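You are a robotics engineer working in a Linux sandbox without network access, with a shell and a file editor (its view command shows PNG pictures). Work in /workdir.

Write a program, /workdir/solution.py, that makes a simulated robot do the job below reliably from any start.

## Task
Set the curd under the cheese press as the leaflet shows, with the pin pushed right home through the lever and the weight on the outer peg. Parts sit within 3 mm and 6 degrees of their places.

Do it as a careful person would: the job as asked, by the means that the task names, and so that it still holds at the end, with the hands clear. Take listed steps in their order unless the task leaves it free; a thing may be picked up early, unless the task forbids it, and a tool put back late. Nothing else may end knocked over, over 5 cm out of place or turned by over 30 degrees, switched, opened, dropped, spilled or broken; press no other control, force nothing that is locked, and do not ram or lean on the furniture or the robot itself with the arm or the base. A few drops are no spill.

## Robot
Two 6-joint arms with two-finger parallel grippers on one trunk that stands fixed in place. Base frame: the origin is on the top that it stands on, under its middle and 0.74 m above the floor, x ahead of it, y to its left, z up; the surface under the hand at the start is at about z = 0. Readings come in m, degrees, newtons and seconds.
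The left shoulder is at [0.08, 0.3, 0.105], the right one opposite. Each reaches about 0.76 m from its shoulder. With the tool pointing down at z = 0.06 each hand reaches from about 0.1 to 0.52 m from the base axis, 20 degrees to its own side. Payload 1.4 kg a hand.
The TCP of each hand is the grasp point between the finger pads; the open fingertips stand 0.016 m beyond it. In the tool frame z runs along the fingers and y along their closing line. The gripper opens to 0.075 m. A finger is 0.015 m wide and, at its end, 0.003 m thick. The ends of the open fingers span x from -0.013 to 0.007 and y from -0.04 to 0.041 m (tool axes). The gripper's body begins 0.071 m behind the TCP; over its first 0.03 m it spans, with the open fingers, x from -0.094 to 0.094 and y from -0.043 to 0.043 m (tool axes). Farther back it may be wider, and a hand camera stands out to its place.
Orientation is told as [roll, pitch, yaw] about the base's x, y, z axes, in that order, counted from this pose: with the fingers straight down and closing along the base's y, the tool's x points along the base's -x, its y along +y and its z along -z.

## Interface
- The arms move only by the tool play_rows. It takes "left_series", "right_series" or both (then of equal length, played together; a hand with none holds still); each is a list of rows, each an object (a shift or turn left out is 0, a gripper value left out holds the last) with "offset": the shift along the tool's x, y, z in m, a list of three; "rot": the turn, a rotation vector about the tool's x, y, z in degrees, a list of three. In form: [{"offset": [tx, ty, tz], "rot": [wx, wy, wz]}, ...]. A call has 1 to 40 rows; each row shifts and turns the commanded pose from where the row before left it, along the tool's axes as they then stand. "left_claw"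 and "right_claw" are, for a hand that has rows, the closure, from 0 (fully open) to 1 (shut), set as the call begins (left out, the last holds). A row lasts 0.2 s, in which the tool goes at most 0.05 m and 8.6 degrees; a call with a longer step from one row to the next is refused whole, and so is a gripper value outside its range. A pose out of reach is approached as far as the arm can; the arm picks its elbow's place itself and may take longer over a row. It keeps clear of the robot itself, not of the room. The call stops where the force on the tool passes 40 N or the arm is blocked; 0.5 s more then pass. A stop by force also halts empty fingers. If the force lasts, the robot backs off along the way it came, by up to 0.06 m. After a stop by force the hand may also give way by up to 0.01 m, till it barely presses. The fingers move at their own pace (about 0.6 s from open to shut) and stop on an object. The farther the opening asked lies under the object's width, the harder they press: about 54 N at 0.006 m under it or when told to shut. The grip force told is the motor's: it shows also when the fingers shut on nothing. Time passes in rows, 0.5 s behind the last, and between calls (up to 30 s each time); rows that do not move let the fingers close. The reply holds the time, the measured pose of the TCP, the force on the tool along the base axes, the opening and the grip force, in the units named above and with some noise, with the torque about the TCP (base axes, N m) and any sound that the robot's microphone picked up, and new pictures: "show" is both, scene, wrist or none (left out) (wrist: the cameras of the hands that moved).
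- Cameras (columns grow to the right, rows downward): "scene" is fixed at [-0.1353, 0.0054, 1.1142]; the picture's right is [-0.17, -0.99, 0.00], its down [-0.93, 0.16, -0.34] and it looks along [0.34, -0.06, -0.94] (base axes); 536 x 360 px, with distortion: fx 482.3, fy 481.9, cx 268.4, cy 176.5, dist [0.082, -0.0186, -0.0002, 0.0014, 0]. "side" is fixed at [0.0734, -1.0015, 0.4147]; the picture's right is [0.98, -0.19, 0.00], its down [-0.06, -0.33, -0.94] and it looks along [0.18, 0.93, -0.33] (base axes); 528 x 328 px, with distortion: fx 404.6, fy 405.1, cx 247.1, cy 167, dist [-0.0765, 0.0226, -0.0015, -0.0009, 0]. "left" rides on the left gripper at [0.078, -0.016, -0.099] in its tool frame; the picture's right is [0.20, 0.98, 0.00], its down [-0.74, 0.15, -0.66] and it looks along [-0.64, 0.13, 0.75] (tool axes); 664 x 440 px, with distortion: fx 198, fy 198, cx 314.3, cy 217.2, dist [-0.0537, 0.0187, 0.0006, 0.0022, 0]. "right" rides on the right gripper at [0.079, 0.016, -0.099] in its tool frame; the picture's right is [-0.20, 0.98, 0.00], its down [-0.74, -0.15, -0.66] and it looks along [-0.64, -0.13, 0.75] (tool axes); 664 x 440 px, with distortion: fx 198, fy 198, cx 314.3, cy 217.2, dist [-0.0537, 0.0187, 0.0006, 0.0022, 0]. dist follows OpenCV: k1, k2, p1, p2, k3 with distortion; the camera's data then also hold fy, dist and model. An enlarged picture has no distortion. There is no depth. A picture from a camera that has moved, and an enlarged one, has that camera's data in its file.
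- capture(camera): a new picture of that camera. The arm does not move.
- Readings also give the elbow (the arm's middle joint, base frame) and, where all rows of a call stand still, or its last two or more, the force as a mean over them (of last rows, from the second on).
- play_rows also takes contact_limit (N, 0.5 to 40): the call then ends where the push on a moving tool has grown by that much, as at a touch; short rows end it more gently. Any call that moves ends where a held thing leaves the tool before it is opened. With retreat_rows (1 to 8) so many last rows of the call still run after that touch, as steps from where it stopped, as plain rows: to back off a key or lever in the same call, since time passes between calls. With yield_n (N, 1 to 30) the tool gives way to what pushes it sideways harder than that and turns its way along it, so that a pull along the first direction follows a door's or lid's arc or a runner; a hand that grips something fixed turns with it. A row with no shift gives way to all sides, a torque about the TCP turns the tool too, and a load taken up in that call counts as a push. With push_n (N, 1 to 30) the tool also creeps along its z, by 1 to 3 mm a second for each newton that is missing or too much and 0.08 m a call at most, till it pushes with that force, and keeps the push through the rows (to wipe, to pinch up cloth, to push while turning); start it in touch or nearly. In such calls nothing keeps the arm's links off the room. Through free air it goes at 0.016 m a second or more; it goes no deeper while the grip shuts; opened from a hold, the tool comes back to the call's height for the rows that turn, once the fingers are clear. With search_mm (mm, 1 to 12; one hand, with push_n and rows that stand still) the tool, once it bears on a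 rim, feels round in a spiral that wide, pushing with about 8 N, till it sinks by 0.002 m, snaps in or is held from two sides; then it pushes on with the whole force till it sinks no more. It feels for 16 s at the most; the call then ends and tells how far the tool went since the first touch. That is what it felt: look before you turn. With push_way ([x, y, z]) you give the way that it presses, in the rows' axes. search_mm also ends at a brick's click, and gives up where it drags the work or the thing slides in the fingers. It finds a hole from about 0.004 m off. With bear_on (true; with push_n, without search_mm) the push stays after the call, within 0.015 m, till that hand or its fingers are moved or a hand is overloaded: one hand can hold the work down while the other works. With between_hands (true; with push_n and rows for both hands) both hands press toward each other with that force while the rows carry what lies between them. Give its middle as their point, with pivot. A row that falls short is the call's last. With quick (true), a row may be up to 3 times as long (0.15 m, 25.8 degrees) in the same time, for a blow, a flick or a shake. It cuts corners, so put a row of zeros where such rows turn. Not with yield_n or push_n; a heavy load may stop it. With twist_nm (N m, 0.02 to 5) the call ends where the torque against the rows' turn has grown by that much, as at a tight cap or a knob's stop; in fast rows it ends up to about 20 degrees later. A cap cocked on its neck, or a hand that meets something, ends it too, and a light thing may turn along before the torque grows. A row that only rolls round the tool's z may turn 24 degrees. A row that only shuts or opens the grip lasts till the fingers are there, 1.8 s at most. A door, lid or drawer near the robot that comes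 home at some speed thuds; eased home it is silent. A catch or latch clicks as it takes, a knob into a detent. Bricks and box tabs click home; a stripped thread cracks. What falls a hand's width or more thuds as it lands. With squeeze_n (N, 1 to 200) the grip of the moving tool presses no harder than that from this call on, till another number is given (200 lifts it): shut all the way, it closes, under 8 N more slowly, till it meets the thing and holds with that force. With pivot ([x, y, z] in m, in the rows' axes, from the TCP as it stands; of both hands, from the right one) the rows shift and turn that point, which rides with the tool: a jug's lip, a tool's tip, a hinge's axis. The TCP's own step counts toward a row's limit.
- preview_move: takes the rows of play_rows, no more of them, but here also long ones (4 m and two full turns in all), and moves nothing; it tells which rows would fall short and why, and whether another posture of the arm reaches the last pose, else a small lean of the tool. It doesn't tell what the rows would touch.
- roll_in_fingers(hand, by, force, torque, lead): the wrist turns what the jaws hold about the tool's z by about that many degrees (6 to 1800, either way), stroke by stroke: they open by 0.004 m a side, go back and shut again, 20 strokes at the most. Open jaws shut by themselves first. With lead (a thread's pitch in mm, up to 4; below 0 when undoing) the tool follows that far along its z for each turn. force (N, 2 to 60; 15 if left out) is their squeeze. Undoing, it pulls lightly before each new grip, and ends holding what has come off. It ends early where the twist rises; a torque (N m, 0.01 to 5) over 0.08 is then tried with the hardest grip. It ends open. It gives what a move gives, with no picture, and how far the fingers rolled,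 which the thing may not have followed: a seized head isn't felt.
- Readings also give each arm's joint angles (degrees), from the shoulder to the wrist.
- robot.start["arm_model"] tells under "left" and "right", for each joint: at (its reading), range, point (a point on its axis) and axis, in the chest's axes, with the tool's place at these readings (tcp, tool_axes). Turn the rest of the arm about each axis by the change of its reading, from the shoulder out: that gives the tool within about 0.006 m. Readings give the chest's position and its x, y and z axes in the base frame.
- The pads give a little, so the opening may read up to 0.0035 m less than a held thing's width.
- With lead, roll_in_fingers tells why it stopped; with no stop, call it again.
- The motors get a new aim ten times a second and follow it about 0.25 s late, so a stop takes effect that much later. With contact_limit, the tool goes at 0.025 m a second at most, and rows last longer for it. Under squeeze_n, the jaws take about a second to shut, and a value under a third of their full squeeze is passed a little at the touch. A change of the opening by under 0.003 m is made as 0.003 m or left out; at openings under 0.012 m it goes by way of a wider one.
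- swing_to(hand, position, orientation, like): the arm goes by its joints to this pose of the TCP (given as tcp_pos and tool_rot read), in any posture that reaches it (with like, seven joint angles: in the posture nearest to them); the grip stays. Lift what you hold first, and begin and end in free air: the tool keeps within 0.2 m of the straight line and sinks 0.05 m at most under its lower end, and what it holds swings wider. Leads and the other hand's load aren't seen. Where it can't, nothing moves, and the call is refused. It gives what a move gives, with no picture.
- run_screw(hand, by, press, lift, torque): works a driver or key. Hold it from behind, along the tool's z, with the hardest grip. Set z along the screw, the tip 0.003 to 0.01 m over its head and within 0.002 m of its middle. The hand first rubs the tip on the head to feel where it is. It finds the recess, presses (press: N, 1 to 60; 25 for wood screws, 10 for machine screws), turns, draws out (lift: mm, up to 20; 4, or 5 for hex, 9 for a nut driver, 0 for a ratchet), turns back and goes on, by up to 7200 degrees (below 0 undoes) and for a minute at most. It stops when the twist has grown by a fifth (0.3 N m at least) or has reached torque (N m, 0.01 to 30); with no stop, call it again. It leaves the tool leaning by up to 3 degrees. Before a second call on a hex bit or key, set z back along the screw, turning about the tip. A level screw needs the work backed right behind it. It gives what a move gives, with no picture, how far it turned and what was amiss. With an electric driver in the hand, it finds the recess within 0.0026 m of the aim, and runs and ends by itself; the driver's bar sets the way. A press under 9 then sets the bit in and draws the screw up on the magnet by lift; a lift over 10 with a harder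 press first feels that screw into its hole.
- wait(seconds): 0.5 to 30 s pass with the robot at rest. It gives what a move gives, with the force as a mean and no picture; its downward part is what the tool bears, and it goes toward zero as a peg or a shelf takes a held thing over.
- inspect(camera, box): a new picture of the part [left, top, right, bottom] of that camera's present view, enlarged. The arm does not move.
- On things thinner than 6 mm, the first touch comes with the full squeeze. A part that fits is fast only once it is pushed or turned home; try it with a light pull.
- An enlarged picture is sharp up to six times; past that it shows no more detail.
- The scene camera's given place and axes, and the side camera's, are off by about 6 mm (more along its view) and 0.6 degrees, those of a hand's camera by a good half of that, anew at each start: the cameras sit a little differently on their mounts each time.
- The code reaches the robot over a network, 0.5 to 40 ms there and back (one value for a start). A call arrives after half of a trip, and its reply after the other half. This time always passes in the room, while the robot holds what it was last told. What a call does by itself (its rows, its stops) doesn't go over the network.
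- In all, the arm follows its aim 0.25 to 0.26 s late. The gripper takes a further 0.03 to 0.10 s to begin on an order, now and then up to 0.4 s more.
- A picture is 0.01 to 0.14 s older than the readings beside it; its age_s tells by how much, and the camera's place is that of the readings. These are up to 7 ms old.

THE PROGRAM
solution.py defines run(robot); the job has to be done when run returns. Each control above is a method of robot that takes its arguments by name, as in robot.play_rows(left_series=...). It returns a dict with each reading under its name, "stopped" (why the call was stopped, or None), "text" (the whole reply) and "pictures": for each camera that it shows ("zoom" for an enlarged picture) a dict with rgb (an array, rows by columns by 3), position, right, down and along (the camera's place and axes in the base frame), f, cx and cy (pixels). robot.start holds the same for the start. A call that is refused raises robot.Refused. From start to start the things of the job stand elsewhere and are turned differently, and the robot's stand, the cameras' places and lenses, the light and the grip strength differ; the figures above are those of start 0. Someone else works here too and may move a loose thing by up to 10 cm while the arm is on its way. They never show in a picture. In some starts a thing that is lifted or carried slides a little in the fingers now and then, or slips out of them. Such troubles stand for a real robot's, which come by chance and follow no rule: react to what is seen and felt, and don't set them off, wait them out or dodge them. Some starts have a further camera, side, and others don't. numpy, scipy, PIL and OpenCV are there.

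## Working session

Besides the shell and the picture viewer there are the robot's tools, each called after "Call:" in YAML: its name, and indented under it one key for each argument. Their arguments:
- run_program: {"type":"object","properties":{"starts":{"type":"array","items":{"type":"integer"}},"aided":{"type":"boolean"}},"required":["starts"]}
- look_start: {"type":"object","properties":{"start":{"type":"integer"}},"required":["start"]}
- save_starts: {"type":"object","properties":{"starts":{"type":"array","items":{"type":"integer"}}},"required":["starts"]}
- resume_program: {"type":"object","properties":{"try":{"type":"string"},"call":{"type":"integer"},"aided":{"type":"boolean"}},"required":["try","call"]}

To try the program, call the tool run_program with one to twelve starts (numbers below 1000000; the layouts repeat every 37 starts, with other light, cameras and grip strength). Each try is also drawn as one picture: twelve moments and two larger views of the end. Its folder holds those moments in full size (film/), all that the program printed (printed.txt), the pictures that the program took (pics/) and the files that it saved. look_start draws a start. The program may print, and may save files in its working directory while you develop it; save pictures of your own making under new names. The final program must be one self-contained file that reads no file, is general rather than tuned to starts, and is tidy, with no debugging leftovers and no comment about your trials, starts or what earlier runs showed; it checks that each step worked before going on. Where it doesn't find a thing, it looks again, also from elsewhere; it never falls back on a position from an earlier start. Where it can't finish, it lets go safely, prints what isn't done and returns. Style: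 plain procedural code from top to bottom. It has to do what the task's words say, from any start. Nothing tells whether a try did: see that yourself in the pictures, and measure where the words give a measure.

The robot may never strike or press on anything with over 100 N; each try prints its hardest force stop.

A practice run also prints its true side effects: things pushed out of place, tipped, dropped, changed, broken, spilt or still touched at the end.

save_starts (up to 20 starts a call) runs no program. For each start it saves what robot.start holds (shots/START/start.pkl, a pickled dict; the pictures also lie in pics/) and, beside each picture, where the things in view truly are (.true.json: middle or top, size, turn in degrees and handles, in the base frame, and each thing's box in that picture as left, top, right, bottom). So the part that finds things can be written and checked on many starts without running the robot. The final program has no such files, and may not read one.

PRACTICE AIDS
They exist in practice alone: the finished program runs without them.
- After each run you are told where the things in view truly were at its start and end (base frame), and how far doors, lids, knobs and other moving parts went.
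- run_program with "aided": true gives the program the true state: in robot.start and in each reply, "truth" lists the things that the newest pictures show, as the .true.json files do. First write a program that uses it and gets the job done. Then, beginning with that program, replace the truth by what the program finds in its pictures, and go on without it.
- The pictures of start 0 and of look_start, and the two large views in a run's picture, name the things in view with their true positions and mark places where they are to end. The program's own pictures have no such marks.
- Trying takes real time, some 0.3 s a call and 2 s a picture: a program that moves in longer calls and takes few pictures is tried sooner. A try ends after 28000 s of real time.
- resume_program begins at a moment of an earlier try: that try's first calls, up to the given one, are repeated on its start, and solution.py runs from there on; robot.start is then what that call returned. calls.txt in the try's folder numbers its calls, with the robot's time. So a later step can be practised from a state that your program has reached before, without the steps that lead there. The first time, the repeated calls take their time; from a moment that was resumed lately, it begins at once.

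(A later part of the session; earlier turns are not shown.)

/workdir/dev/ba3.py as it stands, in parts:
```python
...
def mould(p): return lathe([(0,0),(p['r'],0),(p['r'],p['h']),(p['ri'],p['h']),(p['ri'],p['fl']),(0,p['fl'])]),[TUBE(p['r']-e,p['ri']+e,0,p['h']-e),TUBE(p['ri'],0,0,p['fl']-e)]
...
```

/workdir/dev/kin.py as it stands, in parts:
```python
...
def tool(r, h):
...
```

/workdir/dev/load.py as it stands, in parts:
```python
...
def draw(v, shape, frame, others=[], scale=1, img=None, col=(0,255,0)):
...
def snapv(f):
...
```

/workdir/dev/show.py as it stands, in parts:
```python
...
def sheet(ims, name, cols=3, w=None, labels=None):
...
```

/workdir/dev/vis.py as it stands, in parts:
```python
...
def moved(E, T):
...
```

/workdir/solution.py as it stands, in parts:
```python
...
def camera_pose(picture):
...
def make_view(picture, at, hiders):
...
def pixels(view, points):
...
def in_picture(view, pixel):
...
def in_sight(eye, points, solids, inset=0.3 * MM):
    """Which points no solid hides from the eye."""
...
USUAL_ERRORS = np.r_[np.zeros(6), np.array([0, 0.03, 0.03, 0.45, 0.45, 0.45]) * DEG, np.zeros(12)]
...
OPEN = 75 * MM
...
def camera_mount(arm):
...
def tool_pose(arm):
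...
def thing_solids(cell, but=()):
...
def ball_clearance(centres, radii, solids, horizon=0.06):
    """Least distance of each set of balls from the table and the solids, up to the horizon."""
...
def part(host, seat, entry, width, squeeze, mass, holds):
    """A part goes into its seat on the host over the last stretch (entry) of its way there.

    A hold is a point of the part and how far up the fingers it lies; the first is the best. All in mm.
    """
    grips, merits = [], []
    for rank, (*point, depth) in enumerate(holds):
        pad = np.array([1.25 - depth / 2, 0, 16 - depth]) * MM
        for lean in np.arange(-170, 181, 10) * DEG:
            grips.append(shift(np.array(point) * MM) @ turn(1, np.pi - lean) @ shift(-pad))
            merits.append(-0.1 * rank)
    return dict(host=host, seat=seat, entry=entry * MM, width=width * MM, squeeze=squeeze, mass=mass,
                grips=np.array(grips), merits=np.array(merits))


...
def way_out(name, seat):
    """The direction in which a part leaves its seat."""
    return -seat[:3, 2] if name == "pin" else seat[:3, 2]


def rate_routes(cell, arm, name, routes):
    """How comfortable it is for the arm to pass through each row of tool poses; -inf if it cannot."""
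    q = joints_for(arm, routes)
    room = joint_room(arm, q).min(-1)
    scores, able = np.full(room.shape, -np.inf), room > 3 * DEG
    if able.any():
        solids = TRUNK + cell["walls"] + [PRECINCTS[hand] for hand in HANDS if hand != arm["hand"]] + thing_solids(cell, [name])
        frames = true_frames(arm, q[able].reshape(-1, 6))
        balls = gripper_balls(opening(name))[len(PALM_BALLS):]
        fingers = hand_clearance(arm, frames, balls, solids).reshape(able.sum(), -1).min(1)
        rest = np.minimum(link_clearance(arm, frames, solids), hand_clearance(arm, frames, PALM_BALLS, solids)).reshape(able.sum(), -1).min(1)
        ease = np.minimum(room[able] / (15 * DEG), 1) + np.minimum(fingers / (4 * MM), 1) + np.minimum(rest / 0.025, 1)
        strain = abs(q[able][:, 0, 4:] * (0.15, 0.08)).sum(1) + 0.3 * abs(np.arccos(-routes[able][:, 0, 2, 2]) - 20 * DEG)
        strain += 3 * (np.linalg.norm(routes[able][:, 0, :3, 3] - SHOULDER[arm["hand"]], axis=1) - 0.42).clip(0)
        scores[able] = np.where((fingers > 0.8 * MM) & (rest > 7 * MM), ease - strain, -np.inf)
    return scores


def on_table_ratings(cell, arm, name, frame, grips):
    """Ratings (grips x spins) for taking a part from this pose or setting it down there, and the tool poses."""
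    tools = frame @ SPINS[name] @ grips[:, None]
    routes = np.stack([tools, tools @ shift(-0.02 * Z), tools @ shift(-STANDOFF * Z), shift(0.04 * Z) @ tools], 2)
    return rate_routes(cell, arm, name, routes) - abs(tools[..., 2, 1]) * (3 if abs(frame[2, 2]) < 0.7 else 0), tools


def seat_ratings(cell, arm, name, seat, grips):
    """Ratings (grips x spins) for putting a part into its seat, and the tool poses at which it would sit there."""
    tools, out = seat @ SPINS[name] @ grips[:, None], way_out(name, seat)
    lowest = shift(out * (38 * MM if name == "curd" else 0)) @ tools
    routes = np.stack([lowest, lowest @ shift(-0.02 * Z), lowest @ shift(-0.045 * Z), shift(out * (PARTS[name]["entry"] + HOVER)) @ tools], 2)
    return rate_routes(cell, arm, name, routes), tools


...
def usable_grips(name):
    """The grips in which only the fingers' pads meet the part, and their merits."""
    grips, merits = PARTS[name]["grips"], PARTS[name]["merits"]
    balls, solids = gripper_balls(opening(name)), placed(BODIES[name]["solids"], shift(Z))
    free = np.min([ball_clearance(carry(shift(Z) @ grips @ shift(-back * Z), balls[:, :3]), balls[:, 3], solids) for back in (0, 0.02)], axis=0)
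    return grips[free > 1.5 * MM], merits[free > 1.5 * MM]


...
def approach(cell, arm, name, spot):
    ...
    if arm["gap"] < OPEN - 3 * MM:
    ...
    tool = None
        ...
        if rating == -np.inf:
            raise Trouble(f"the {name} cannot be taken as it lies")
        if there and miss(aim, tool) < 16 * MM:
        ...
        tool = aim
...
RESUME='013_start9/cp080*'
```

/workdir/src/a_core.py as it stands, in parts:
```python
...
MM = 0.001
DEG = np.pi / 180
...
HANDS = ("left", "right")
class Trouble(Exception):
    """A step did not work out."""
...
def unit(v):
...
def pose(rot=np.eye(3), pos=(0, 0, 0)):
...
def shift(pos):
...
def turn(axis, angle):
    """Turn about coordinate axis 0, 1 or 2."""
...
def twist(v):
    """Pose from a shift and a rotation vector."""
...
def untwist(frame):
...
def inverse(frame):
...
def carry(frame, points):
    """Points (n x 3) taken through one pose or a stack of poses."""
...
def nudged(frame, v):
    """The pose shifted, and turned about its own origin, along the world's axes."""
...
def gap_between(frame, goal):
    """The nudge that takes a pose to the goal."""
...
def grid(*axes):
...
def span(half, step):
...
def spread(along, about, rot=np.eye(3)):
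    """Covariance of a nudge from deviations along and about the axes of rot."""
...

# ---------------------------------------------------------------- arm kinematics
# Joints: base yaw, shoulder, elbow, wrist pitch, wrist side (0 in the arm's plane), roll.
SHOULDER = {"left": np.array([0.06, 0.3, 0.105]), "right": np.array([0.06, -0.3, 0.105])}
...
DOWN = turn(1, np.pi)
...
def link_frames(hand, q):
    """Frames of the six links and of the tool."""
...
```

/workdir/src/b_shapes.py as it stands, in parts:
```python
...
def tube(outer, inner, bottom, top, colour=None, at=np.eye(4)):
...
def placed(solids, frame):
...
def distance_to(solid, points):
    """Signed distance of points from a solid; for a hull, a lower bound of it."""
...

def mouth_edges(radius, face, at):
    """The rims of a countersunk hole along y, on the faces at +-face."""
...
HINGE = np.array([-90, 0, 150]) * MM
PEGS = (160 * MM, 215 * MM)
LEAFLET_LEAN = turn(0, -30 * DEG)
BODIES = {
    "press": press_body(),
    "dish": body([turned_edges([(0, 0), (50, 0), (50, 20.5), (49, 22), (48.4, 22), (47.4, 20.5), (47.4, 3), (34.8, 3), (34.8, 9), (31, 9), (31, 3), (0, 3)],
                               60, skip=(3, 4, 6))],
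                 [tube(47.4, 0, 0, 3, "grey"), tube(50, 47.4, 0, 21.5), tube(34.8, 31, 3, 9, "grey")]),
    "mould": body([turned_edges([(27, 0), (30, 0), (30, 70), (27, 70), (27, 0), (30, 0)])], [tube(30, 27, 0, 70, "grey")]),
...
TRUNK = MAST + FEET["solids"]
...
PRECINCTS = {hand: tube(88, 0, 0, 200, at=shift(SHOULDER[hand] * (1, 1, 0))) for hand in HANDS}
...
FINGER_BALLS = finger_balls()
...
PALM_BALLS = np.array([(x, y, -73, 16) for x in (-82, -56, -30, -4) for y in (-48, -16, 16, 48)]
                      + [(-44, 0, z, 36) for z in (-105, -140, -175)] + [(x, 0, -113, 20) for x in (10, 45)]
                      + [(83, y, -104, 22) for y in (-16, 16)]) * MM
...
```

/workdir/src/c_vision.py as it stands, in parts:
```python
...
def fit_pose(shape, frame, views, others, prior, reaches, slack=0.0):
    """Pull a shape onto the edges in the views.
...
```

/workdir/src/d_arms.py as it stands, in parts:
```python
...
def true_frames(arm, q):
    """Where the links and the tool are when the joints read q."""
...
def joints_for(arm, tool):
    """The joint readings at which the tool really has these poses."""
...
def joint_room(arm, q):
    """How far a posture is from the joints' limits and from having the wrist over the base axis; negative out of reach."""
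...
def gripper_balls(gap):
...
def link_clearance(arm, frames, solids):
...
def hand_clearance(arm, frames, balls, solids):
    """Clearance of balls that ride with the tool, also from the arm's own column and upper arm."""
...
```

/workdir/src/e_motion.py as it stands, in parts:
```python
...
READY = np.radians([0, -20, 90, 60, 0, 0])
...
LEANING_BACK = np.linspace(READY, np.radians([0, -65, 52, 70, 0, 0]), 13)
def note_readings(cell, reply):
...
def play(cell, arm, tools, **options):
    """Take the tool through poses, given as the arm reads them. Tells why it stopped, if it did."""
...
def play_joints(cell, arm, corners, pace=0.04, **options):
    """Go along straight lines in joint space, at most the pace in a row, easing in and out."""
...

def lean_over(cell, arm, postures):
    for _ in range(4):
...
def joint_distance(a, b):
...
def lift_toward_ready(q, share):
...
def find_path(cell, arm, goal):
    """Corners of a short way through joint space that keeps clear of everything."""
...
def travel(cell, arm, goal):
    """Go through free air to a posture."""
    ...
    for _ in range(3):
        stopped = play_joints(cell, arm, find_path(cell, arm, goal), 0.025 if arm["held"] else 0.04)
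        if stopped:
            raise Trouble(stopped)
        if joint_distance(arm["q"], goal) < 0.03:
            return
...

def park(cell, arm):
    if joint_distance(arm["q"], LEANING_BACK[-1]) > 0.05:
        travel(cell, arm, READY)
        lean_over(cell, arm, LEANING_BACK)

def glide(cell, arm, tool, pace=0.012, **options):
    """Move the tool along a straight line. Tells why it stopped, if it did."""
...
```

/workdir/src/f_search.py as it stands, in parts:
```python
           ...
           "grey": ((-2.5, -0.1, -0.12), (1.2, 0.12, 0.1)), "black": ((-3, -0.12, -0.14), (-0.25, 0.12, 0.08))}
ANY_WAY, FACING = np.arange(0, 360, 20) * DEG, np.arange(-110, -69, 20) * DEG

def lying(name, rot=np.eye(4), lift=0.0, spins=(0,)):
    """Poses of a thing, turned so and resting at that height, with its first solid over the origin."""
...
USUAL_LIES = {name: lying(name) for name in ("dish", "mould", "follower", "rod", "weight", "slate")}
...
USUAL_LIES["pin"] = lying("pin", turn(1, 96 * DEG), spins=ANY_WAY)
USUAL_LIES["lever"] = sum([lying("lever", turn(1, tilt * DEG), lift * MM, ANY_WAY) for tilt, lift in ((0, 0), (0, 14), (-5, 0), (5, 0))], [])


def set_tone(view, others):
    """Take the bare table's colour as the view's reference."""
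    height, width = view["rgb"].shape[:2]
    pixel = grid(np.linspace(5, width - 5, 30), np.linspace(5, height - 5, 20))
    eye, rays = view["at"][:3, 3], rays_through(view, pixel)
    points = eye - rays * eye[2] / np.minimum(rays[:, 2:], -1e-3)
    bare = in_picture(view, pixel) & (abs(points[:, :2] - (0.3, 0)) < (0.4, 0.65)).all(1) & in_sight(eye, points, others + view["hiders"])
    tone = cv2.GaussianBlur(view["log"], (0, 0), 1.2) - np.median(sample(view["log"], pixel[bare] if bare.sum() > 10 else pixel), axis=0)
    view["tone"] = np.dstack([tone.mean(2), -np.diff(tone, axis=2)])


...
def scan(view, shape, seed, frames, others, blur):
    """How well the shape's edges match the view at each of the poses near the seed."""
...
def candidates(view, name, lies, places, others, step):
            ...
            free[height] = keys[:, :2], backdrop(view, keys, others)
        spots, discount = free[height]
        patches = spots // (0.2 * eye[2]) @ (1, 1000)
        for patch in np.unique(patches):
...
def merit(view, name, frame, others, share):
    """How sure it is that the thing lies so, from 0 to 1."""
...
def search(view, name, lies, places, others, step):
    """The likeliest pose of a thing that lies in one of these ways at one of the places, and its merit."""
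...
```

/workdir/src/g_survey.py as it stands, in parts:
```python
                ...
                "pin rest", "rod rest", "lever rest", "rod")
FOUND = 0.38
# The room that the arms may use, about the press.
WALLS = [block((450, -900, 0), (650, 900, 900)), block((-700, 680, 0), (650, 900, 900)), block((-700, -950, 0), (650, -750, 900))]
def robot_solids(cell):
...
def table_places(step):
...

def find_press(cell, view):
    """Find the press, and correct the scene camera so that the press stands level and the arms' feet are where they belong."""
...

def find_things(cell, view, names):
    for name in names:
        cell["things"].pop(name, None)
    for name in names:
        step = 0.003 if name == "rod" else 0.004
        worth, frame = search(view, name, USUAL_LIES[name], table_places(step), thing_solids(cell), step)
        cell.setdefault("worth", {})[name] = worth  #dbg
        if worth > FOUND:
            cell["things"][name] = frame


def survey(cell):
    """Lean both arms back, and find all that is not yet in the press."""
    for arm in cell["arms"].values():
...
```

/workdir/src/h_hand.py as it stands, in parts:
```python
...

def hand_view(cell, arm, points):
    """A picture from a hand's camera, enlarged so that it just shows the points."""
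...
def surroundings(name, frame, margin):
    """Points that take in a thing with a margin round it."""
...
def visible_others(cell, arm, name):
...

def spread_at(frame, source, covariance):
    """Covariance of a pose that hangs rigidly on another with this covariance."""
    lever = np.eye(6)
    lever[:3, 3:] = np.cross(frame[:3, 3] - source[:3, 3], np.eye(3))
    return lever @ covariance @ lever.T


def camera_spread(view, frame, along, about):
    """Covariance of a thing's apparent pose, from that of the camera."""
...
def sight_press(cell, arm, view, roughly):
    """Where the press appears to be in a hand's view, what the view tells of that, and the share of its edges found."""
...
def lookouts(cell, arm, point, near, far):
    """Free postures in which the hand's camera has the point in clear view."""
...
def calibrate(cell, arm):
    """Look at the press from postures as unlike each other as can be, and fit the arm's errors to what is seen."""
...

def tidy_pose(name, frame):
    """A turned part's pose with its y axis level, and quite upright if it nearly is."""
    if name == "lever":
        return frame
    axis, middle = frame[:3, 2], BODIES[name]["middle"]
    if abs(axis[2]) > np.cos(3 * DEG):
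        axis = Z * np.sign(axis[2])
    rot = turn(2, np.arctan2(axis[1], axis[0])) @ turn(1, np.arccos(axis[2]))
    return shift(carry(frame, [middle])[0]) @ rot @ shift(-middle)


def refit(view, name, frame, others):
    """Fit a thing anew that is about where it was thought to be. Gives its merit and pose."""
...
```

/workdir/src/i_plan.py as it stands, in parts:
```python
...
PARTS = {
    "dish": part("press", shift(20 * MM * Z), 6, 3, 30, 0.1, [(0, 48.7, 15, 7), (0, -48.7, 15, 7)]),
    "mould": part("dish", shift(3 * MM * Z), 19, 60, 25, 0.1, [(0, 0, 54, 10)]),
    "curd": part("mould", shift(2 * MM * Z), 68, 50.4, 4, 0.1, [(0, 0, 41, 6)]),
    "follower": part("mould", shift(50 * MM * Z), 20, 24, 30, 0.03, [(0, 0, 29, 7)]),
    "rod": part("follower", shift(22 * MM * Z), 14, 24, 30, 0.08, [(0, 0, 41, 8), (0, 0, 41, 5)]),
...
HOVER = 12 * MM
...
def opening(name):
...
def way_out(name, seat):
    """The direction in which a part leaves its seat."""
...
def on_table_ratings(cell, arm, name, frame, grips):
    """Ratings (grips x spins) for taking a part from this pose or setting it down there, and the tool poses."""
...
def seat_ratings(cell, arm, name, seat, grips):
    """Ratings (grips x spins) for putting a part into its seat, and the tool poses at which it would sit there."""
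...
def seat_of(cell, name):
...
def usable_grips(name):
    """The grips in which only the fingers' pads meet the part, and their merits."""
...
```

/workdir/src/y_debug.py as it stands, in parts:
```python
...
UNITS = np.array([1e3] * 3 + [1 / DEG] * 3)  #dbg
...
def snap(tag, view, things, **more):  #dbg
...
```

View /workdir/pics/a.png

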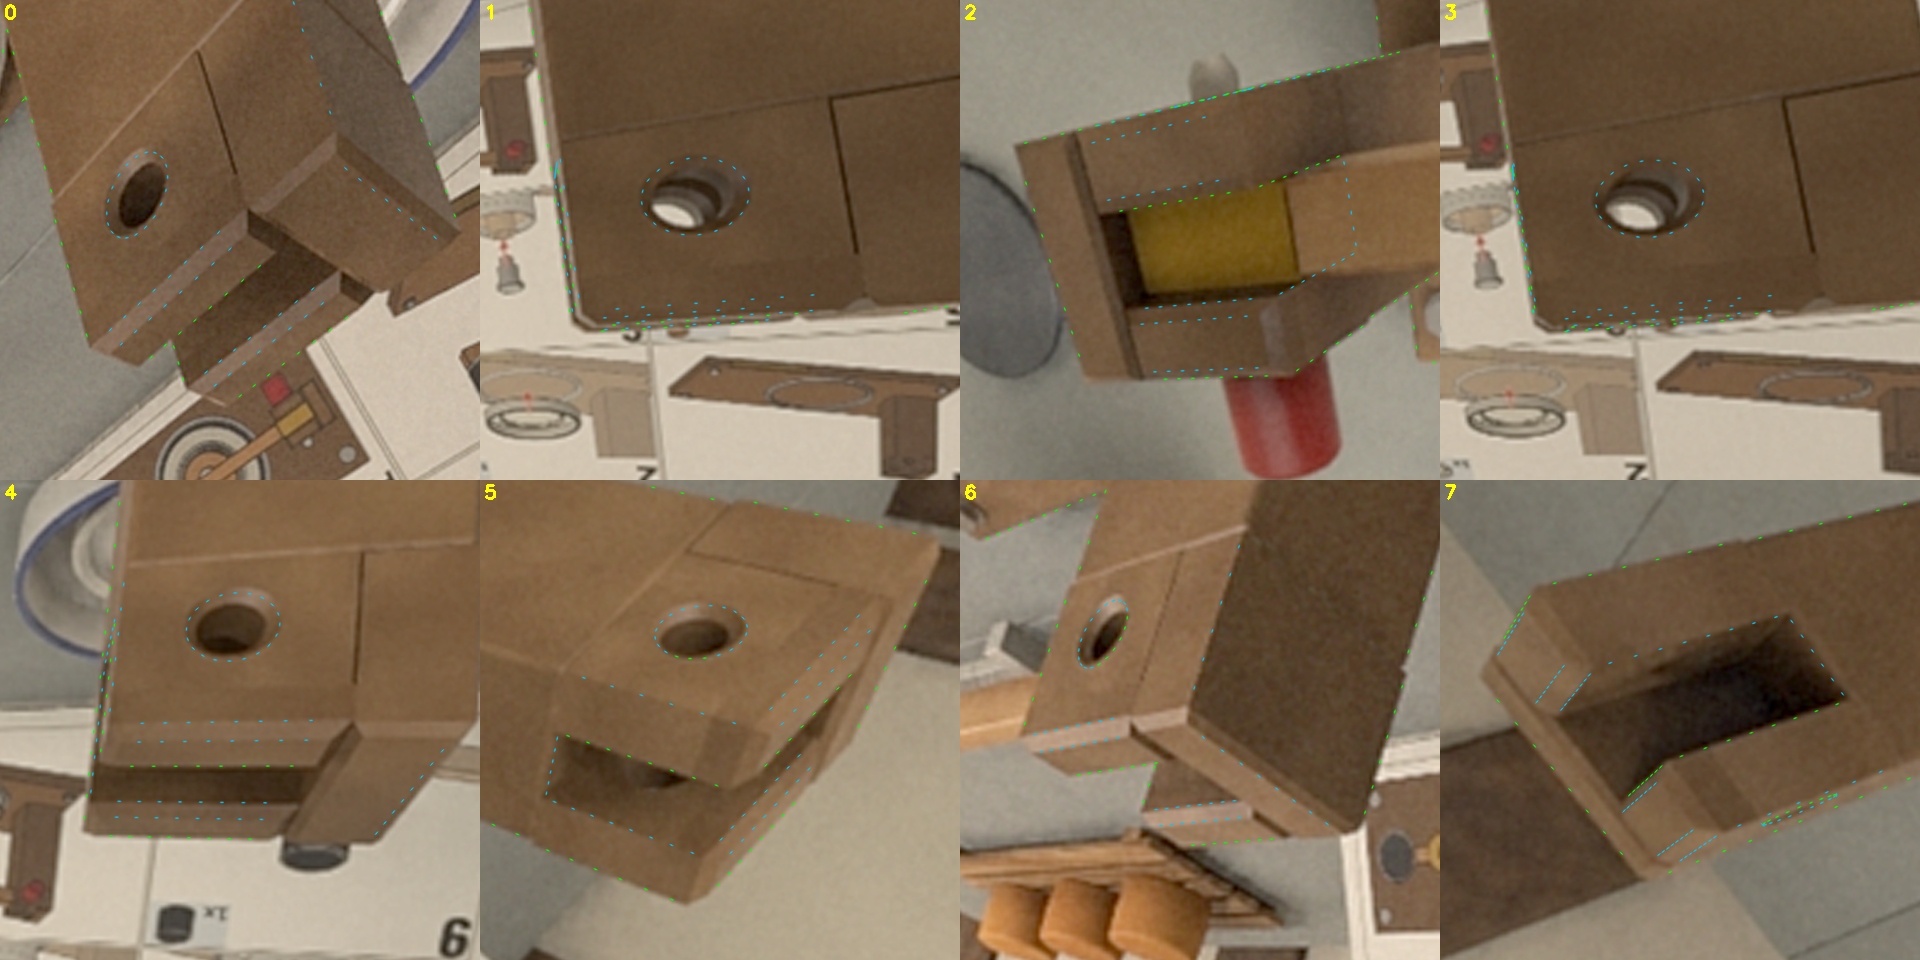

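```bash
cd /workdir && sed -i 's/PEGS = (160 \* MM, 215 \* MM)/PEGS = (160 * MM, 210 * MM)/' src/b_shapes.py && cd dev && cat > t_why.py <<'E'
from load import *
def diag(cell,arm,name,routes):
    q=joints_for(arm,routes); room=joint_room(arm,q)
    if room.min()<0: return 'room %.0f q%s'%(np.degrees(room.min()),np.degrees(q[room.argmin()]).round())
    fr=true_frames(arm,q); out='room %.0f'%np.degrees(room.min())
    groups={'trunk':TRUNK,'walls':cell['walls'],'other':[PRECINCTS[h] for h in HANDS if h!=arm['hand']],**{n:placed(BODIES[n]['solids'],T) for n,T in cell['things'].items() if n!=name}}
    balls=gripper_balls(opening(name))[len(PALM_BALLS):]
    base=[hand_clearance(arm,fr,balls,[]).min(),min(link_clearance(arm,fr,[]).min(),hand_clearance(arm,fr,PALM_BALLS,[]).min())]; out+=' self/table %.0f %.0f'%tuple(1000*np.array(base))
    for n,s in groups.items():
        f=hand_clearance(arm,fr,balls,s).min(); r=min(link_clearance(arm,fr,s).min(),hand_clearance(arm,fr,PALM_BALLS,s).min())
        if (f<0.002 and f<base[0]) or (r<0.012 and r<base[1]): out+=' %s %.0f %.0f'%(n,f*1000,r*1000)
    return out
s,name,h=sys.argv[1:4]
cell=pickle.load(open(f'/tmp/cell{s}.pkl','rb')); cell['walls']=placed(WALLS,shift(cell['things']['press'][:3,3]))
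for n in PARTS:
    if n==name: break
    cell['things'][n]=seat_of(cell,n)
cell['things'][name]=T=tidy_pose(name,cell['things'][name]); arm=cell['arms'][h]; print(untwist(T)*UNITS)
grips,m=usable_grips(name); grips=grips[m==m.max()]
a,ta=on_table_ratings(cell,arm,name,T,grips); b,tb=seat_ratings(cell,arm,name,seat_of(cell,name),grips)
for k,g in enumerate(grips):
    i=a[k].argmax() if a[k].max()>-9 else ta[k][:,2,2].argmin(); j=b[k].argmax() if b[k].max()>-9 else tb[k][:,2,2].argmin()
    t=ta[k,i]; u=tb[k,j]; out=way_out(name,seat_of(cell,name))
    print('%4.0f %2.0f'%(np.degrees(np.arctan2(g[0,2],-g[2,2])),g[1,1]),'%.1f'%a[k].max(),diag(cell,arm,name,np.stack([t,t@shift(-0.02*Z),t@shift(-0.06*Z),shift(0.04*Z)@t])),'|| %.1f'%b[k].max(),diag(cell,arm,name,np.stack([u,u@shift(-0.045*Z),shift(out*(PARTS[name]['entry']+HOVER))@u])))
E
python t_why.py 0 lever right; python t_why.py 8 pin right
```

```text
[ 406.4  -225.38   30.6     1.84    3.74  -67.65]
-170  1 -inf room -108 q[  0. 120.  42. 196.  -6. -68.] || -inf room -92 q[  53.   89.   98. -180.   -6. -144.]
-160  1 -inf room -117 q[ -5. 131.  17. 205. -14. -62.] || -inf room -94 q[  49.   88.  108. -182.  -13. -141.]
-150  1 -inf room -112 q[ -8. 125.  21. 200. -23. -57.] || -inf room -95 q[  43.   86.  118. -183.  -21. -138.]
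 -20  1 -inf room -11 q[-18.  52.  45.  99. -18.  47.] || -inf room -13 q[ 39.  -9. 111.  65. -15. 131.]
 -10  1 -inf room -0 q[-14.  41.  59.  88. -11.  53.] || -inf room -16 q[ 44.  -3. 102.  74.  -7. 134.]
   0  1 2.4 room 8 self/table 18 60 || -inf room -20 q[ 48.   3.  93.  84.   0. 138.]
  10  1 2.8 room 15 self/table 17 60 || -inf room -25 q[ 53.  15.  67. 105.   6. 143.]
  20  1 2.8 room 21 self/table 16 60 || -inf room -30 q[ 57.  27.  53. 117.  11. 148.]
  30  1 2.8 room 25 self/table 15 60 || -inf room -45 q[ 60.  41.  32. 133.  15. 153.]
  40  1 2.7 room 28 self/table 14 44 || -inf room -57 q[nan nan nan nan nan nan]
  50  1 2.4 room 30 self/table 14 20 || -inf room -57 q[nan nan nan nan nan nan]
 150  1 -inf room -88 q[  19.  100.   78. -176.   34.  -86.] || -inf room -102 q[  64.   96.   47.  190.   12. -158.]
 160  1 -inf room -87 q[  13.   92.   87. -175.   23.  -80.] || -inf room -98 q[  63.   93.   62.  186.    9. -154.]
 170  1 -inf room -86 q[   9.   96.   81. -174.   13.  -77.] || -inf room -97 q[  60.   73.   93.  185.    5. -150.]
 180  1 -inf room -85 q[   5.  100.   75. -173.    4.  -72.] || -inf room -90 q[  57.   90.   87. -178.    0. -147.]
-170 -1 -inf room -119 q[-11. 122.  28. 207.  -5. 123.] || -inf room -107 q[  42.   86.  115. -195.   -7.   48.]
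-160 -1 -inf room -112 q[-14. 108.  42. 200. -13. 128.] || -inf room -109 q[  35.   84.  125. -197.  -16.   53.]
-150 -1 -inf room -115 q[-17. 111.  29. 203. -20. 132.] || -inf room -109 q[  29.   79.  133. -197.  -26.   58.]
 -40 -1 -inf room -32 q[ -17.   59.   32.  120.  -32. -139.] || 2.8 room 27 self/table 60 60
 -30 -1 -inf room -16 q[ -14.   46.   51.  104.  -27. -131.] || 2.8 room 19 self/table 60 60
 -20 -1 -inf room -6 q[  -9.   36.   64.   93.  -20. -124.] || 2.6 room 10 self/table 60 60
 -10 -1 -inf room 1 self/table 17 60 || -inf room -0 q[ 54.  12.  71.  88.  -6. -36.]
   0 -1 2.2 room 7 self/table 18 60 || -inf room -11 q[ 58.  23.  57.  99.   0. -32.]
  10 -1 2.6 room 12 self/table 17 60 || -inf room -24 q[ 61.  36.  40. 112.   5. -29.]
  20 -1 2.8 room 16 self/table 16 60 || -inf room -57 q[nan nan nan nan nan nan]
  30 -1 2.8 room 20 self/table 16 45 || -inf room -57 q[nan nan nan nan nan nan]
 130 -1 -inf room -87 q[  22.  109.   66. -175.   54.   90.] || -inf room -88 q[ 64.  99.  38. 176.  19.  17.]
 140 -1 -inf room -81 q[  10.   95.   85. -169.   42.  107.] || -inf room -84 q[ 62.  95.  57. 172.  17.  22.]
 150 -1 -inf room -79 q[   6.   98.   80. -167.   32.  110.] || -inf room -82 q[ 59.  93.  71. 170.  15.  27.]
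 160 -1 -inf room -78 q[   1.  101.   74. -166.   22.  113.] || -inf room -80 q[ 56.  91.  83. 168.  11.  32.]
 170 -1 -inf room -76 q[  -3.  103.   67. -164.   12.  116.] || -inf room -81 q[ 51.  71. 112. 169.   6.  38.]
 180 -1 -inf room -75 q[  -7.  105.   60. -163.    3.  120.] || -inf room -106 q[  47.   88.  105. -194.    0.   42.]
[ 289.9  -204.74    9.64   73.54   73.75  -66.23]
-170  1 -inf room -28 q[ 56.  70.  65. 116.  32. -10.] || 1.0 room 4 self/table 60 60
-160  1 -inf room -19 q[ 56.  60.  72. 107.  31. -17.] || 1.8 room 15 self/table 60 60 press 2 60
-150  1 -inf room -11 q[ 54.  50.  79.  99.  28. -23.] || 1.7 room 19 self/table 60 60 press 1 60
-140  1 -inf room -3 q[ 53.  40.  86.  91.  25. -29.] || -inf room 14 self/table 60 60 press 1 60
-130  1 -inf room 4 self/table 4 18 press -15 -2 curd 4 2 lever 4 -35 follower 4 -11 mould 4 -18 rod 4 -18 || -inf room 9 self/table 60 60 press 0 60
-120  1 -inf room 11 self/table 4 37 press 2 17 lever 4 -33 rod 4 11 || -inf room 2 self/table 60 60 press 0 59
-110  1 -inf room 16 self/table 4 55 lever 4 -35 || -inf room -7 q[  77.   37.   43.   95.   20. -104.]
-100  1 -inf room 21 self/table 4 60 lever 4 -18 || 1.6 room 8 self/table 60 60 press 1 50
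 -90  1 -inf room 25 self/table 3 60 lever 1 -17 || 1.5 room 3 self/table 60 60
 -80  1 -inf room 28 self/table 2 60 lever 2 -1 || -inf room -57 q[nan nan nan nan nan nan]
 -70  1 1.4 room 28 self/table 1 53 weight 1 8 || -inf room -57 q[nan nan nan nan nan nan]
 -60  1 -inf room 27 self/table 1 30 weight 1 -13 pin rest 0 30 rod rest 1 12 || -inf room -57 q[nan nan nan nan nan nan]
 -50  1 -inf room 16 self/table 0 6 weight 0 -15 pin rest -5 6 rod rest 0 -6 || -inf room -57 q[nan nan nan nan nan nan]
 -40  1 -inf room 1 self/table 0 -19 pin rest -7 -19 rod rest 0 -24 || -inf room -57 q[nan nan nan nan nan nan]
 -30  1 -inf room -17 q[ -22.   17.  125.   78.  -58. -135.] || -inf room -57 q[nan nan nan nan nan nan]
 -20  1 -inf room -36 q[ -26.   30.  122.   89.  -61. -154.] || -inf room -57 q[nan nan nan nan nan nan]
 -10  1 -inf room -55 q[ -29.   44.  118.  100.  -61. -173.] || -inf room -57 q[nan nan nan nan nan nan]
   0  1 -inf room -21 q[-16.  66. 117. 109. -73. -20.] || -inf room -57 q[nan nan nan nan nan nan]
  10  1 -inf room -1 q[-30.  61. 112.  89. -60.   7.] || -inf room -57 q[nan nan nan nan nan nan]
  20  1 -inf room 10 self/table -62 -73 || -inf room -57 q[nan nan nan nan nan nan]
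  30  1 -inf room 18 self/table -48 -45 || -inf room -57 q[nan nan nan nan nan nan]
  40  1 -inf room 24 self/table -32 -25 weight -32 -27 || -inf room -57 q[nan nan nan nan nan nan]
  50  1 -inf room 27 self/table -15 -6 weight -19 -26 rod rest -15 -16 || -inf room -57 q[nan nan nan nan nan nan]
  60  1 -inf room 29 self/table 2 14 weight -18 -26 pin rest -6 14 rod rest -4 -6 || -inf room -57 q[nan nan nan nan nan nan]
  70  1 -inf room 29 self/table 4 34 weight -8 -11 pin rest -6 32 || -inf room -57 q[nan nan nan nan nan nan]
  80  1 -inf room 24 self/table 4 52 lever 4 -3 weight -1 7 pin rest -4 39 || -inf room -57 q[nan nan nan nan nan nan]
  90  1 -inf room 17 self/table 4 60 lever 4 -23 pin rest -2 46 || -inf room -57 q[nan nan nan nan nan nan]
 100  1 -inf room 9 self/table 3 60 lever 3 -23 pin rest 2 51 || -inf room -57 q[nan nan nan nan nan nan]
 110  1 -inf room -1 q[ 28.   0. 114.  72.  12. 119.] || -inf room -57 q[nan nan nan nan nan nan]
 120  1 -inf room -10 q[ 36.   7. 108.  79.  19. 128.] || 2.3 room 44 self/table 60 60
 130  1 -inf room -19 q[ 42.  16. 102.  86.  25. 137.] || 2.6 room 40 self/table 60 60
 140  1 -inf room -27 q[ 46.  25.  95.  94.  29. 145.] || 2.5 room 33 self/table 60 60
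 150  1 -inf room -36 q[ 50.  35.  88. 103.  32. 154.] || 2.4 room 29 self/table 60 60
 160  1 -inf room -43 q[ 53.  45.  81. 112.  33. 161.] || 2.3 room 18 self/table 60 60
 170  1 -inf room -51 q[ 54.  56.  74. 121.  34. 169.] || 1.8 room 7 self/table 60 60
 180  1 -inf room -58 q[ 56.  66.  67. 130.  34. 176.] || -inf room -71 q[ 93.  72.  38. 159.  87.  90.]
```

```bash
cd /workdir/dev && cat > t_curd.py <<'E'
from load import *
d,v=snapv(glob.glob('/workdir/runs/015*/v009*')[0]); tool=d['tool']; pads=tool@shift((0,0,0.009))
G=pads@inverse(twist(np.array([-5.9,0.5,7.3,0,-2.2,0])/UNITS))@inverse(pads)@d['things']['curd']
ax=G[:3,2]; y=unit(tool[:3,1]-ax*(ax@tool[:3,1])); G[:3,:3]=np.c_[np.cross(y,ax),y,ax]
print(untwist(inverse(tool)@G)*UNITS)
def squashed(S):
    b=BODIES['curd']; e=b['edges'].copy(); S=np.array(S); m=b['middle']
    e[:,:3]=(e[:,:3]-m)*S+m; e[:,3:6]=unit(e[:,3:6]*S); e[:,6:9]=unit(e[:,6:9]/S); e[:,9:12]=unit(e[:,9:12]/S); e[:,12]*=S[1]
    return dict(b,edges=e,solids=[tube(25*S[1]-0.5,0,3,45,'cream')])
res=[]
for sx in (1,1.03,1.06,1.09):
  for sy in (0.86,0.88,0.9,0.92,0.94,0.96):
    for sz in (1,1.03,1.06):
        sh=squashed((sx,sy,sz)); F,_,s=fit_pose(sh,G,[v],[],(G,spread(1*MM,1*DEG)),np.array([3,2,1.5,1,0.7,0.5])*MM)
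        res.append((s,sx,sy,sz,(gap_between(G,F)*UNITS).round(1),F))
res.sort(key=lambda r:-r[0])
for r in res[:8]: print(r[:5])
sheet([draw(v,BODIES['curd'],G),draw(v,squashed(res[0][1:4]),res[0][5])],'a',cols=2,w=900)
E
python t_curd.py
```

```text
[  12.93    0.01   48.02   -0.03 -160.35   -0.15]
(np.float64(0.8631578947277562), 1, 0.88, 1, array([-0.7, -0.1,  0. , -0.1,  0.1, -0.2]))
(np.float64(0.72251308899767), 1, 0.9, 1, array([-0.5,  0.6, -0.5, -0.1, -0.2, -0.1]))
(np.float64(0.705263157887313), 1, 0.88, 1.03, array([-0.4, -0.1, -0.7, -0.1, -0.2, -0. ]))
(np.float64(0.6931216931143585), 1.03, 0.9, 1, array([-0.4,  0.8, -0.8, -0.7, -0.2, -0.1]))
(np.float64(0.6910994764325539), 1, 0.9, 1.03, array([-0.3,  0.9, -1.3, -0.4, -0.3, -0. ]))
(np.float64(0.6719576719505612), 1.03, 0.88, 1, array([-0.6, -0.3, -0.2, -0.5,  0.1, -0.1]))
(np.float64(0.6084656084591696), 1.03, 0.88, 1.03, array([-0.5, -0.3, -0.9, -0.5, -0. , -0.1]))
(np.float64(0.5989304812770168), 1, 0.92, 1, array([-0.9,  0.5, -0.4, -0.1, -0.3, -0. ]))
```

View /workdir/pics/a.png

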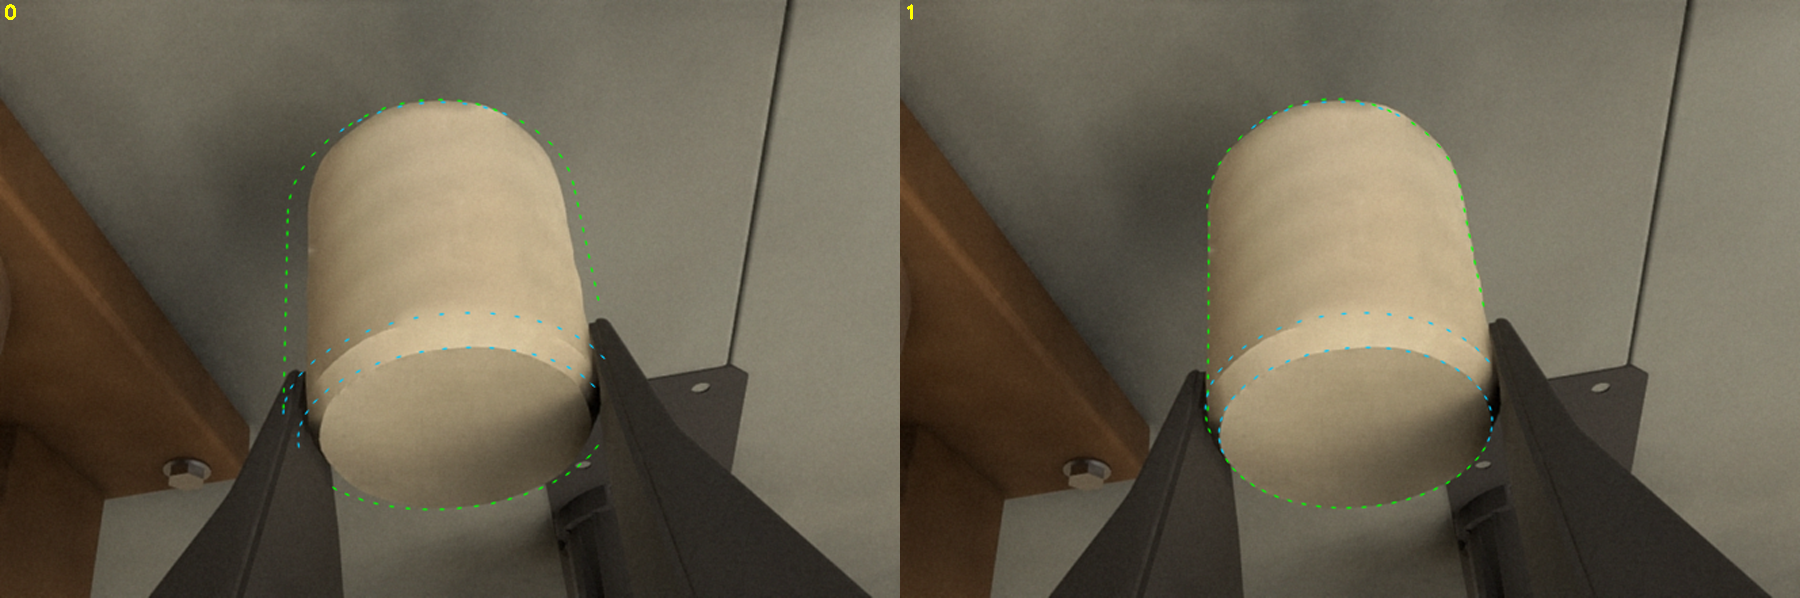

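```bash
cd /workdir && cp -r src /tmp/src_v1 && python - <<'E'
def sub(p,a,b,n=1):
    s=open(p).read(); assert s.count(a)>=1,(p,a); open(p,'w').write(s.replace(a,b))
# ---- shapes
sub('src/b_shapes.py','''def mouth_edges(''','''def squashed(shape, way, ratio):
    """A convex shape narrowed along a direction."""
    edges, squash = shape["edges"].copy(), np.eye(3) + (ratio - 1) * np.outer(way, way)
    edges[:, :3] = (edges[:, :3] - shape["middle"]) @ squash + shape["middle"]
    edges[:, 3:6] = unit(edges[:, 3:6] @ squash)
    edges[:, 12] *= ratio
    return dict(shape, edges=edges, solids=[])


def mouth_edges(''')
sub('src/b_shapes.py','(47.4, 3), (34.8, 3), (34.8, 9), (31, 9), (31, 3), (0, 3)]','(47.4, 4), (34.8, 4), (34.8, 9), (31, 9), (31, 4), (0, 4)]')
sub('src/b_shapes.py','[tube(47.4, 0, 0, 3, "grey"), tube(50, 47.4, 0, 21.5), tube(34.8, 31, 3, 9, "grey")]','[tube(47.4, 0, 0, 4, "grey"), tube(50, 47.4, 0, 21.5), tube(34.8, 31, 4, 9, "grey")]')
# ---- motion
s=open('src/e_motion.py').read()
s=s[:s.index('def glide(')]+'''def make_way(cell, arm):
    for other in cell["arms"].values():
        if other is not arm:
            park(cell, other)


def glide(cell, arm, tool, pace=0.012, **options):
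    """Move the tool along a straight line, as far as the arm reaches. Tells why it stopped, if it did."""
    start = tool_pose(arm)
    gap = gap_between(start, tool)
    count = int(max(np.linalg.norm(gap[:3]) / pace, np.linalg.norm(gap[3:]) / (4 * DEG))) + 1
    q = joints_for(arm, nudged(start, np.linspace(0, 1, count + 1)[1:, None] * gap))
    q = q[np.logical_and.accumulate(joint_room(arm, q) > -1.5 * DEG)]
    return play(cell, arm, link_frames(arm["hand"], q)[-1], **options) if len(q) else None


def miss(frame, goal):
    """How far a pose is from its goal, counting a degree as a millimetre."""
    return np.linalg.norm(gap_between(frame, goal) * np.repeat([1, MM / DEG], 3), axis=-1)


def settle(cell, arm, tool, tolerance):
    """Bring the tool to a pose through free air, correcting for what the soft joints leave over."""
    for _ in range(5):
        if miss(tool_pose(arm), tool) < tolerance:
            break
        expect_free(cell, glide(cell, arm, tool))
    say("settle", np.round(gap_between(tool_pose(arm), tool) * UNITS, 2), _)  #dbg
    if miss(tool_pose(arm), tool) > 5 * MM:
        raise Trouble(f"the {arm['hand']} arm does not get where it should")


def feel_to(cell, arm, tool, limit, pace=0.004):
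    """Move in a straight line until the pose is reached or something is in the way. Gives the distance left."""
    left = np.inf
    for _ in range(3):
        stopped = glide(cell, arm, tool, pace, contact_limit=limit)
        before, left = left, np.linalg.norm(gap_between(tool_pose(arm), tool)[:3])
        say("feel", np.round(gap_between(tool_pose(arm), tool) * UNITS, 1), arm["force"], stopped and stopped[:90])  #dbg
        if left < 2 * MM or left > before - 1.5 * MM:
            break
    return left


def set_fingers(cell, arm, gap, squeeze=30):
    if gap == 0 or abs(gap - arm["gap"]) > 3 * MM:
        closure = {arm["hand"] + "_claw": float(np.clip(1 - gap / OPEN, 0, 1))}
        play(cell, arm, np.array([arm["read"]] * (2 if gap else 4)), squeeze_n=squeeze, **closure)


def withdraw(cell, arm):
    glide(cell, arm, tool_pose(arm) @ shift(-0.045 * Z), 0.008)


'''
s=s.replace('''        stopped = play_joints(cell, arm, find_path(cell, arm, goal), 0.025 if arm["held"] else 0.04)
        if stopped:
            raise Trouble(stopped)
''','''        expect_free(cell, play_joints(cell, arm, find_path(cell, arm, goal), 0.025 if arm["held"] else 0.04))
''').replace('''def lean_over(''','''def expect_free(cell, stopped):
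    if stopped:
        cell["upset"] = True
        raise Trouble(stopped)


def lean_over(''')
open('src/e_motion.py','w').write(s)
# ---- search
sub('src/f_search.py','''for tilt, lift in ((0, 0), (0, 14), (-5, 0), (5, 0))], [])
''','''for tilt, lift in ((0, 0), (0, 14), (-5, 0), (5, 0))], [])
ODD_LIES = {
    "dish": lying("dish", turn(1, 11 * DEG), spins=ANY_WAY[::2]),
    "mould": lying("mould", turn(1, 90 * DEG), spins=ANY_WAY[:9]),
    "curd": lying("curd", turn(1, 90 * DEG), spins=ANY_WAY[:9]),
    "follower": lying("follower", DOWN) + sum([lying("follower", turn(1, tilt * DEG), spins=ANY_WAY) for tilt in (20, 90, 120)], []),
    "rod": lying("rod", DOWN) + lying("rod", lift=6 * MM) + lying("rod", turn(1, 83 * DEG), spins=ANY_WAY),
    "lever": sum([lying("lever", turn(0, roll * DEG), spins=ANY_WAY) for roll in (70, -70)], []),
    "pin": lying("pin") + lying("pin", turn(1, 90 * DEG), 13 * MM, ANY_WAY),
    "weight": lying("weight", DOWN) + lying("weight", turn(1, 90 * DEG), spins=ANY_WAY),
}
FOUND, SURE = 0.38, 0.55
''')
s=open('src/f_search.py').read().rstrip('\n')+'''


def search_any_way(cell, view, name, places, others):
    """Search for a thing as it usually lies; failing that, as it may lie after a fall, also on the press's board."""
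    for empty in cell["empty"].get(name, []):
        places = places[np.linalg.norm(places - empty[:2], axis=1) > 0.02]
    finds = [search(view, name, USUAL_LIES[name], places, others, PLACE_STEP)]
    if finds[0][0] < SURE and name in ODD_LIES:
        board = placed(BODIES["press"]["solids"], cell["things"]["press"])[0]
        on_board = distance_to(board, np.pad(places, ((0, 0), (0, 1)), constant_values=0.01)) < 0
        raised = shift(21 * MM * Z) @ (USUAL_LIES[name] + ODD_LIES[name])
        for lies, where in ((ODD_LIES[name], places), (raised, places[on_board])):
            worth, frame = search(view, name, lies, where, others, PLACE_STEP)
            finds.append((0.9 * worth, frame))
    return max(finds, key=lambda find: find[0])


def refit(view, name, frame, others):
    """Fit a thing anew that is about where it was thought to be. Gives its merit, its pose and the share of its edges found."""
    shape = BODIES[name]
    middle, angle = frame @ shift(shape["middle"]), 4 * MM / shape["size"]
    tilts, spins = span(angle, angle), span(2 * angle, angle) if name == "lever" or abs(frame[2, 2]) < 0.7 else [0]
    starts, fits = [frame], []
    for height in span(0.014, 0.007):
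        if carry(frame, shape["skin"])[:, 2].min() + height > -5 * MM:
            nudges = grid(span(0.012, 0.002), span(0.012, 0.002), [height], tilts, tilts, spins)
            frames = nudged(middle, nudges) @ shift(-shape["middle"])
            starts.append(frames[(scan(view, shape, frame, frames, others, 1.5 * MM) - 0.2 * abs(nudges[:, 3:]).sum(1)).argmax()])
    for start in starts:
        prior = start, spread_at(start, start @ shift(shape["middle"]), spread((4 * MM, 4 * MM, 3 * MM), 3 * DEG))
        fitted, _, share = fit_pose(shape, start, [view], others, prior, np.array([4, 3, 2, 1.5, 1, 0.7]) * MM)
        fits.append((merit(view, name, fitted, others, share) * (1 if start is frame else 0.95), fitted, share))
    return max(fits, key=lambda fit: fit[0])


'''
s=s.replace('''ANY_WAY, FACING =''','''PLACE_STEP = 0.0035
ANY_WAY, FACING =''').replace("        spots, discount = free[height]\n","        spots, discount = free[height]\n")
open('src/f_search.py','w').write(s)
sub('src/a_core.py','''# ---------------------------------------------------------------- arm kinematics''','''def spread_at(frame, source, covariance):
    """Covariance of a pose that hangs rigidly on another with this covariance."""
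    lever = np.eye(6)
    lever[:3, 3:] = np.cross(frame[:3, 3] - source[:3, 3], np.eye(3))
    return lever @ covariance @ lever.T


# ---------------------------------------------------------------- arm kinematics''')
# ---- survey
s=open('src/g_survey.py').read().replace("FOUND = 0.38\n","")
s=s[:s.index('def find_things(')]+'''def find_things(cell, view, names):
    """Find these things anew. One that does not show is taken to be hidden where it was."""
    before = {name: cell["things"].pop(name) for name in names if name in cell["things"]}
    for name in names:
        worth, frame = search_any_way(cell, view, name, table_places(PLACE_STEP), thing_solids(cell))
        cell.setdefault("worth", {})[name] = worth  #dbg
        if worth > FOUND:
            cell["things"][name] = tidy_pose(name, frame)
    for name, frame in before.items():
        cell["things"].setdefault(name, frame)


'''+s[s.index('def survey('):]
s=s.replace('''def find_press(''','''def tidy_pose(name, frame):
    """A turned part's pose with its y axis level, and quite upright if it nearly is."""
    if name == "lever" or name not in ODD_LIES:
        return frame
    axis, middle = frame[:3, 2], BODIES[name]["middle"]
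    if abs(axis[2]) > np.cos(3 * DEG):
        axis = Z * np.sign(axis[2])
    rot = turn(2, np.arctan2(axis[1], axis[0])) @ turn(1, np.arccos(axis[2]))
    return shift(carry(frame, [middle])[0]) @ rot @ shift(-middle)


def find_press(''')
open('src/g_survey.py','w').write(s)
# ---- hand
s=open('src/h_hand.py').read()
a=s.index('def spread_at('); b=s.index('def camera_spread('); s=s[:a]+s[b:]
s=s[:s.index('def tidy_pose(')]+'''def search_near(cell, arm, name, point, radius):
    """Search the hand's view for a part round about a point, and note where it is. Tells if it was found."""
    others = visible_others(cell, arm, name)
    view = hand_view(cell, arm, point + grid([-radius, 0, radius], [-radius, 0, radius], [0, 0.04]))
    set_tone(view, others)
    places = table_places(PLACE_STEP)
    worth, frame = search_any_way(cell, view, name, places[np.linalg.norm(places - point[:2], axis=1) < 1.15 * radius], others)
    say("search near", name, round(worth, 2))  #dbg
    snap("wide_" + name, view, {name: frame})  #dbg
    return worth, frame


def look_again(cell, arm, name):
    """Update a loose part's pose with the hand's camera, looking round about if it has been moved. Tells if it was still there."""
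    frame = cell["things"][name]
    middle = carry(frame, [BODIES[name]["middle"]])[0]
    view = hand_view(cell, arm, surroundings(name, frame, 0.02))
    set_tone(view, thing_solids(cell))
    worth, found, _ = refit(view, name, frame, visible_others(cell, arm, name))
    say("look", name, round(worth, 2), np.round(gap_between(frame, found) * UNITS, 1), np.round(carry(found, [BODIES[name]["middle"]])[0] * 1000, 1))  #dbg
    snap("look_" + name, view, {name: found})  #dbg
    rival, elsewhere = search_near(cell, arm, name, middle * (1, 1, 0), 0.1 + BODIES[name]["size"]) if worth < SURE else (0, None)
    if max(worth, rival) < FOUND:
        del cell["things"][name]
        cell["empty"].setdefault(name, []).append(middle)
        raise Trouble(f"the {name} is not where it was")
    there = worth > max(FOUND, rival - 0.05)
    cell["things"][name] = tidy_pose(name, found if there else elsewhere)
    return there


def look_around(cell, name):
    """Search for a part with the hands' cameras, beginning where the scene camera does not see the table."""
    places = np.pad(table_places(0.02), ((0, 0), (0, 1)), constant_values=0.015)
    places = places[abs(places[:, 1] - cell["things"]["press"][1, 3]) < 0.66]
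    hiders = robot_solids(cell) + thing_solids(cell)
    view = make_view(cell["robot"].start["pictures"]["scene"], cell["scene"], [])
    wanted = np.where(in_sight(cell["scene"][:3, 3], places, hiders) & in_picture(view, pixels(view, places)), 1.0, 5.0)
    wanted *= np.min([distance_to(solid, places) for solid in hiders], axis=0) > 0
    wanted *= 1 + 20 * np.exp(-(np.linalg.norm(places - cell["lost at"], axis=1) / 0.15) ** 2)
    near = np.linalg.norm(places[::3, None] - places, axis=2) < 0.15
    for _ in range(20):
        best = (near @ wanted).argmax()
        point = places[3 * best] * (1, 1, 0)
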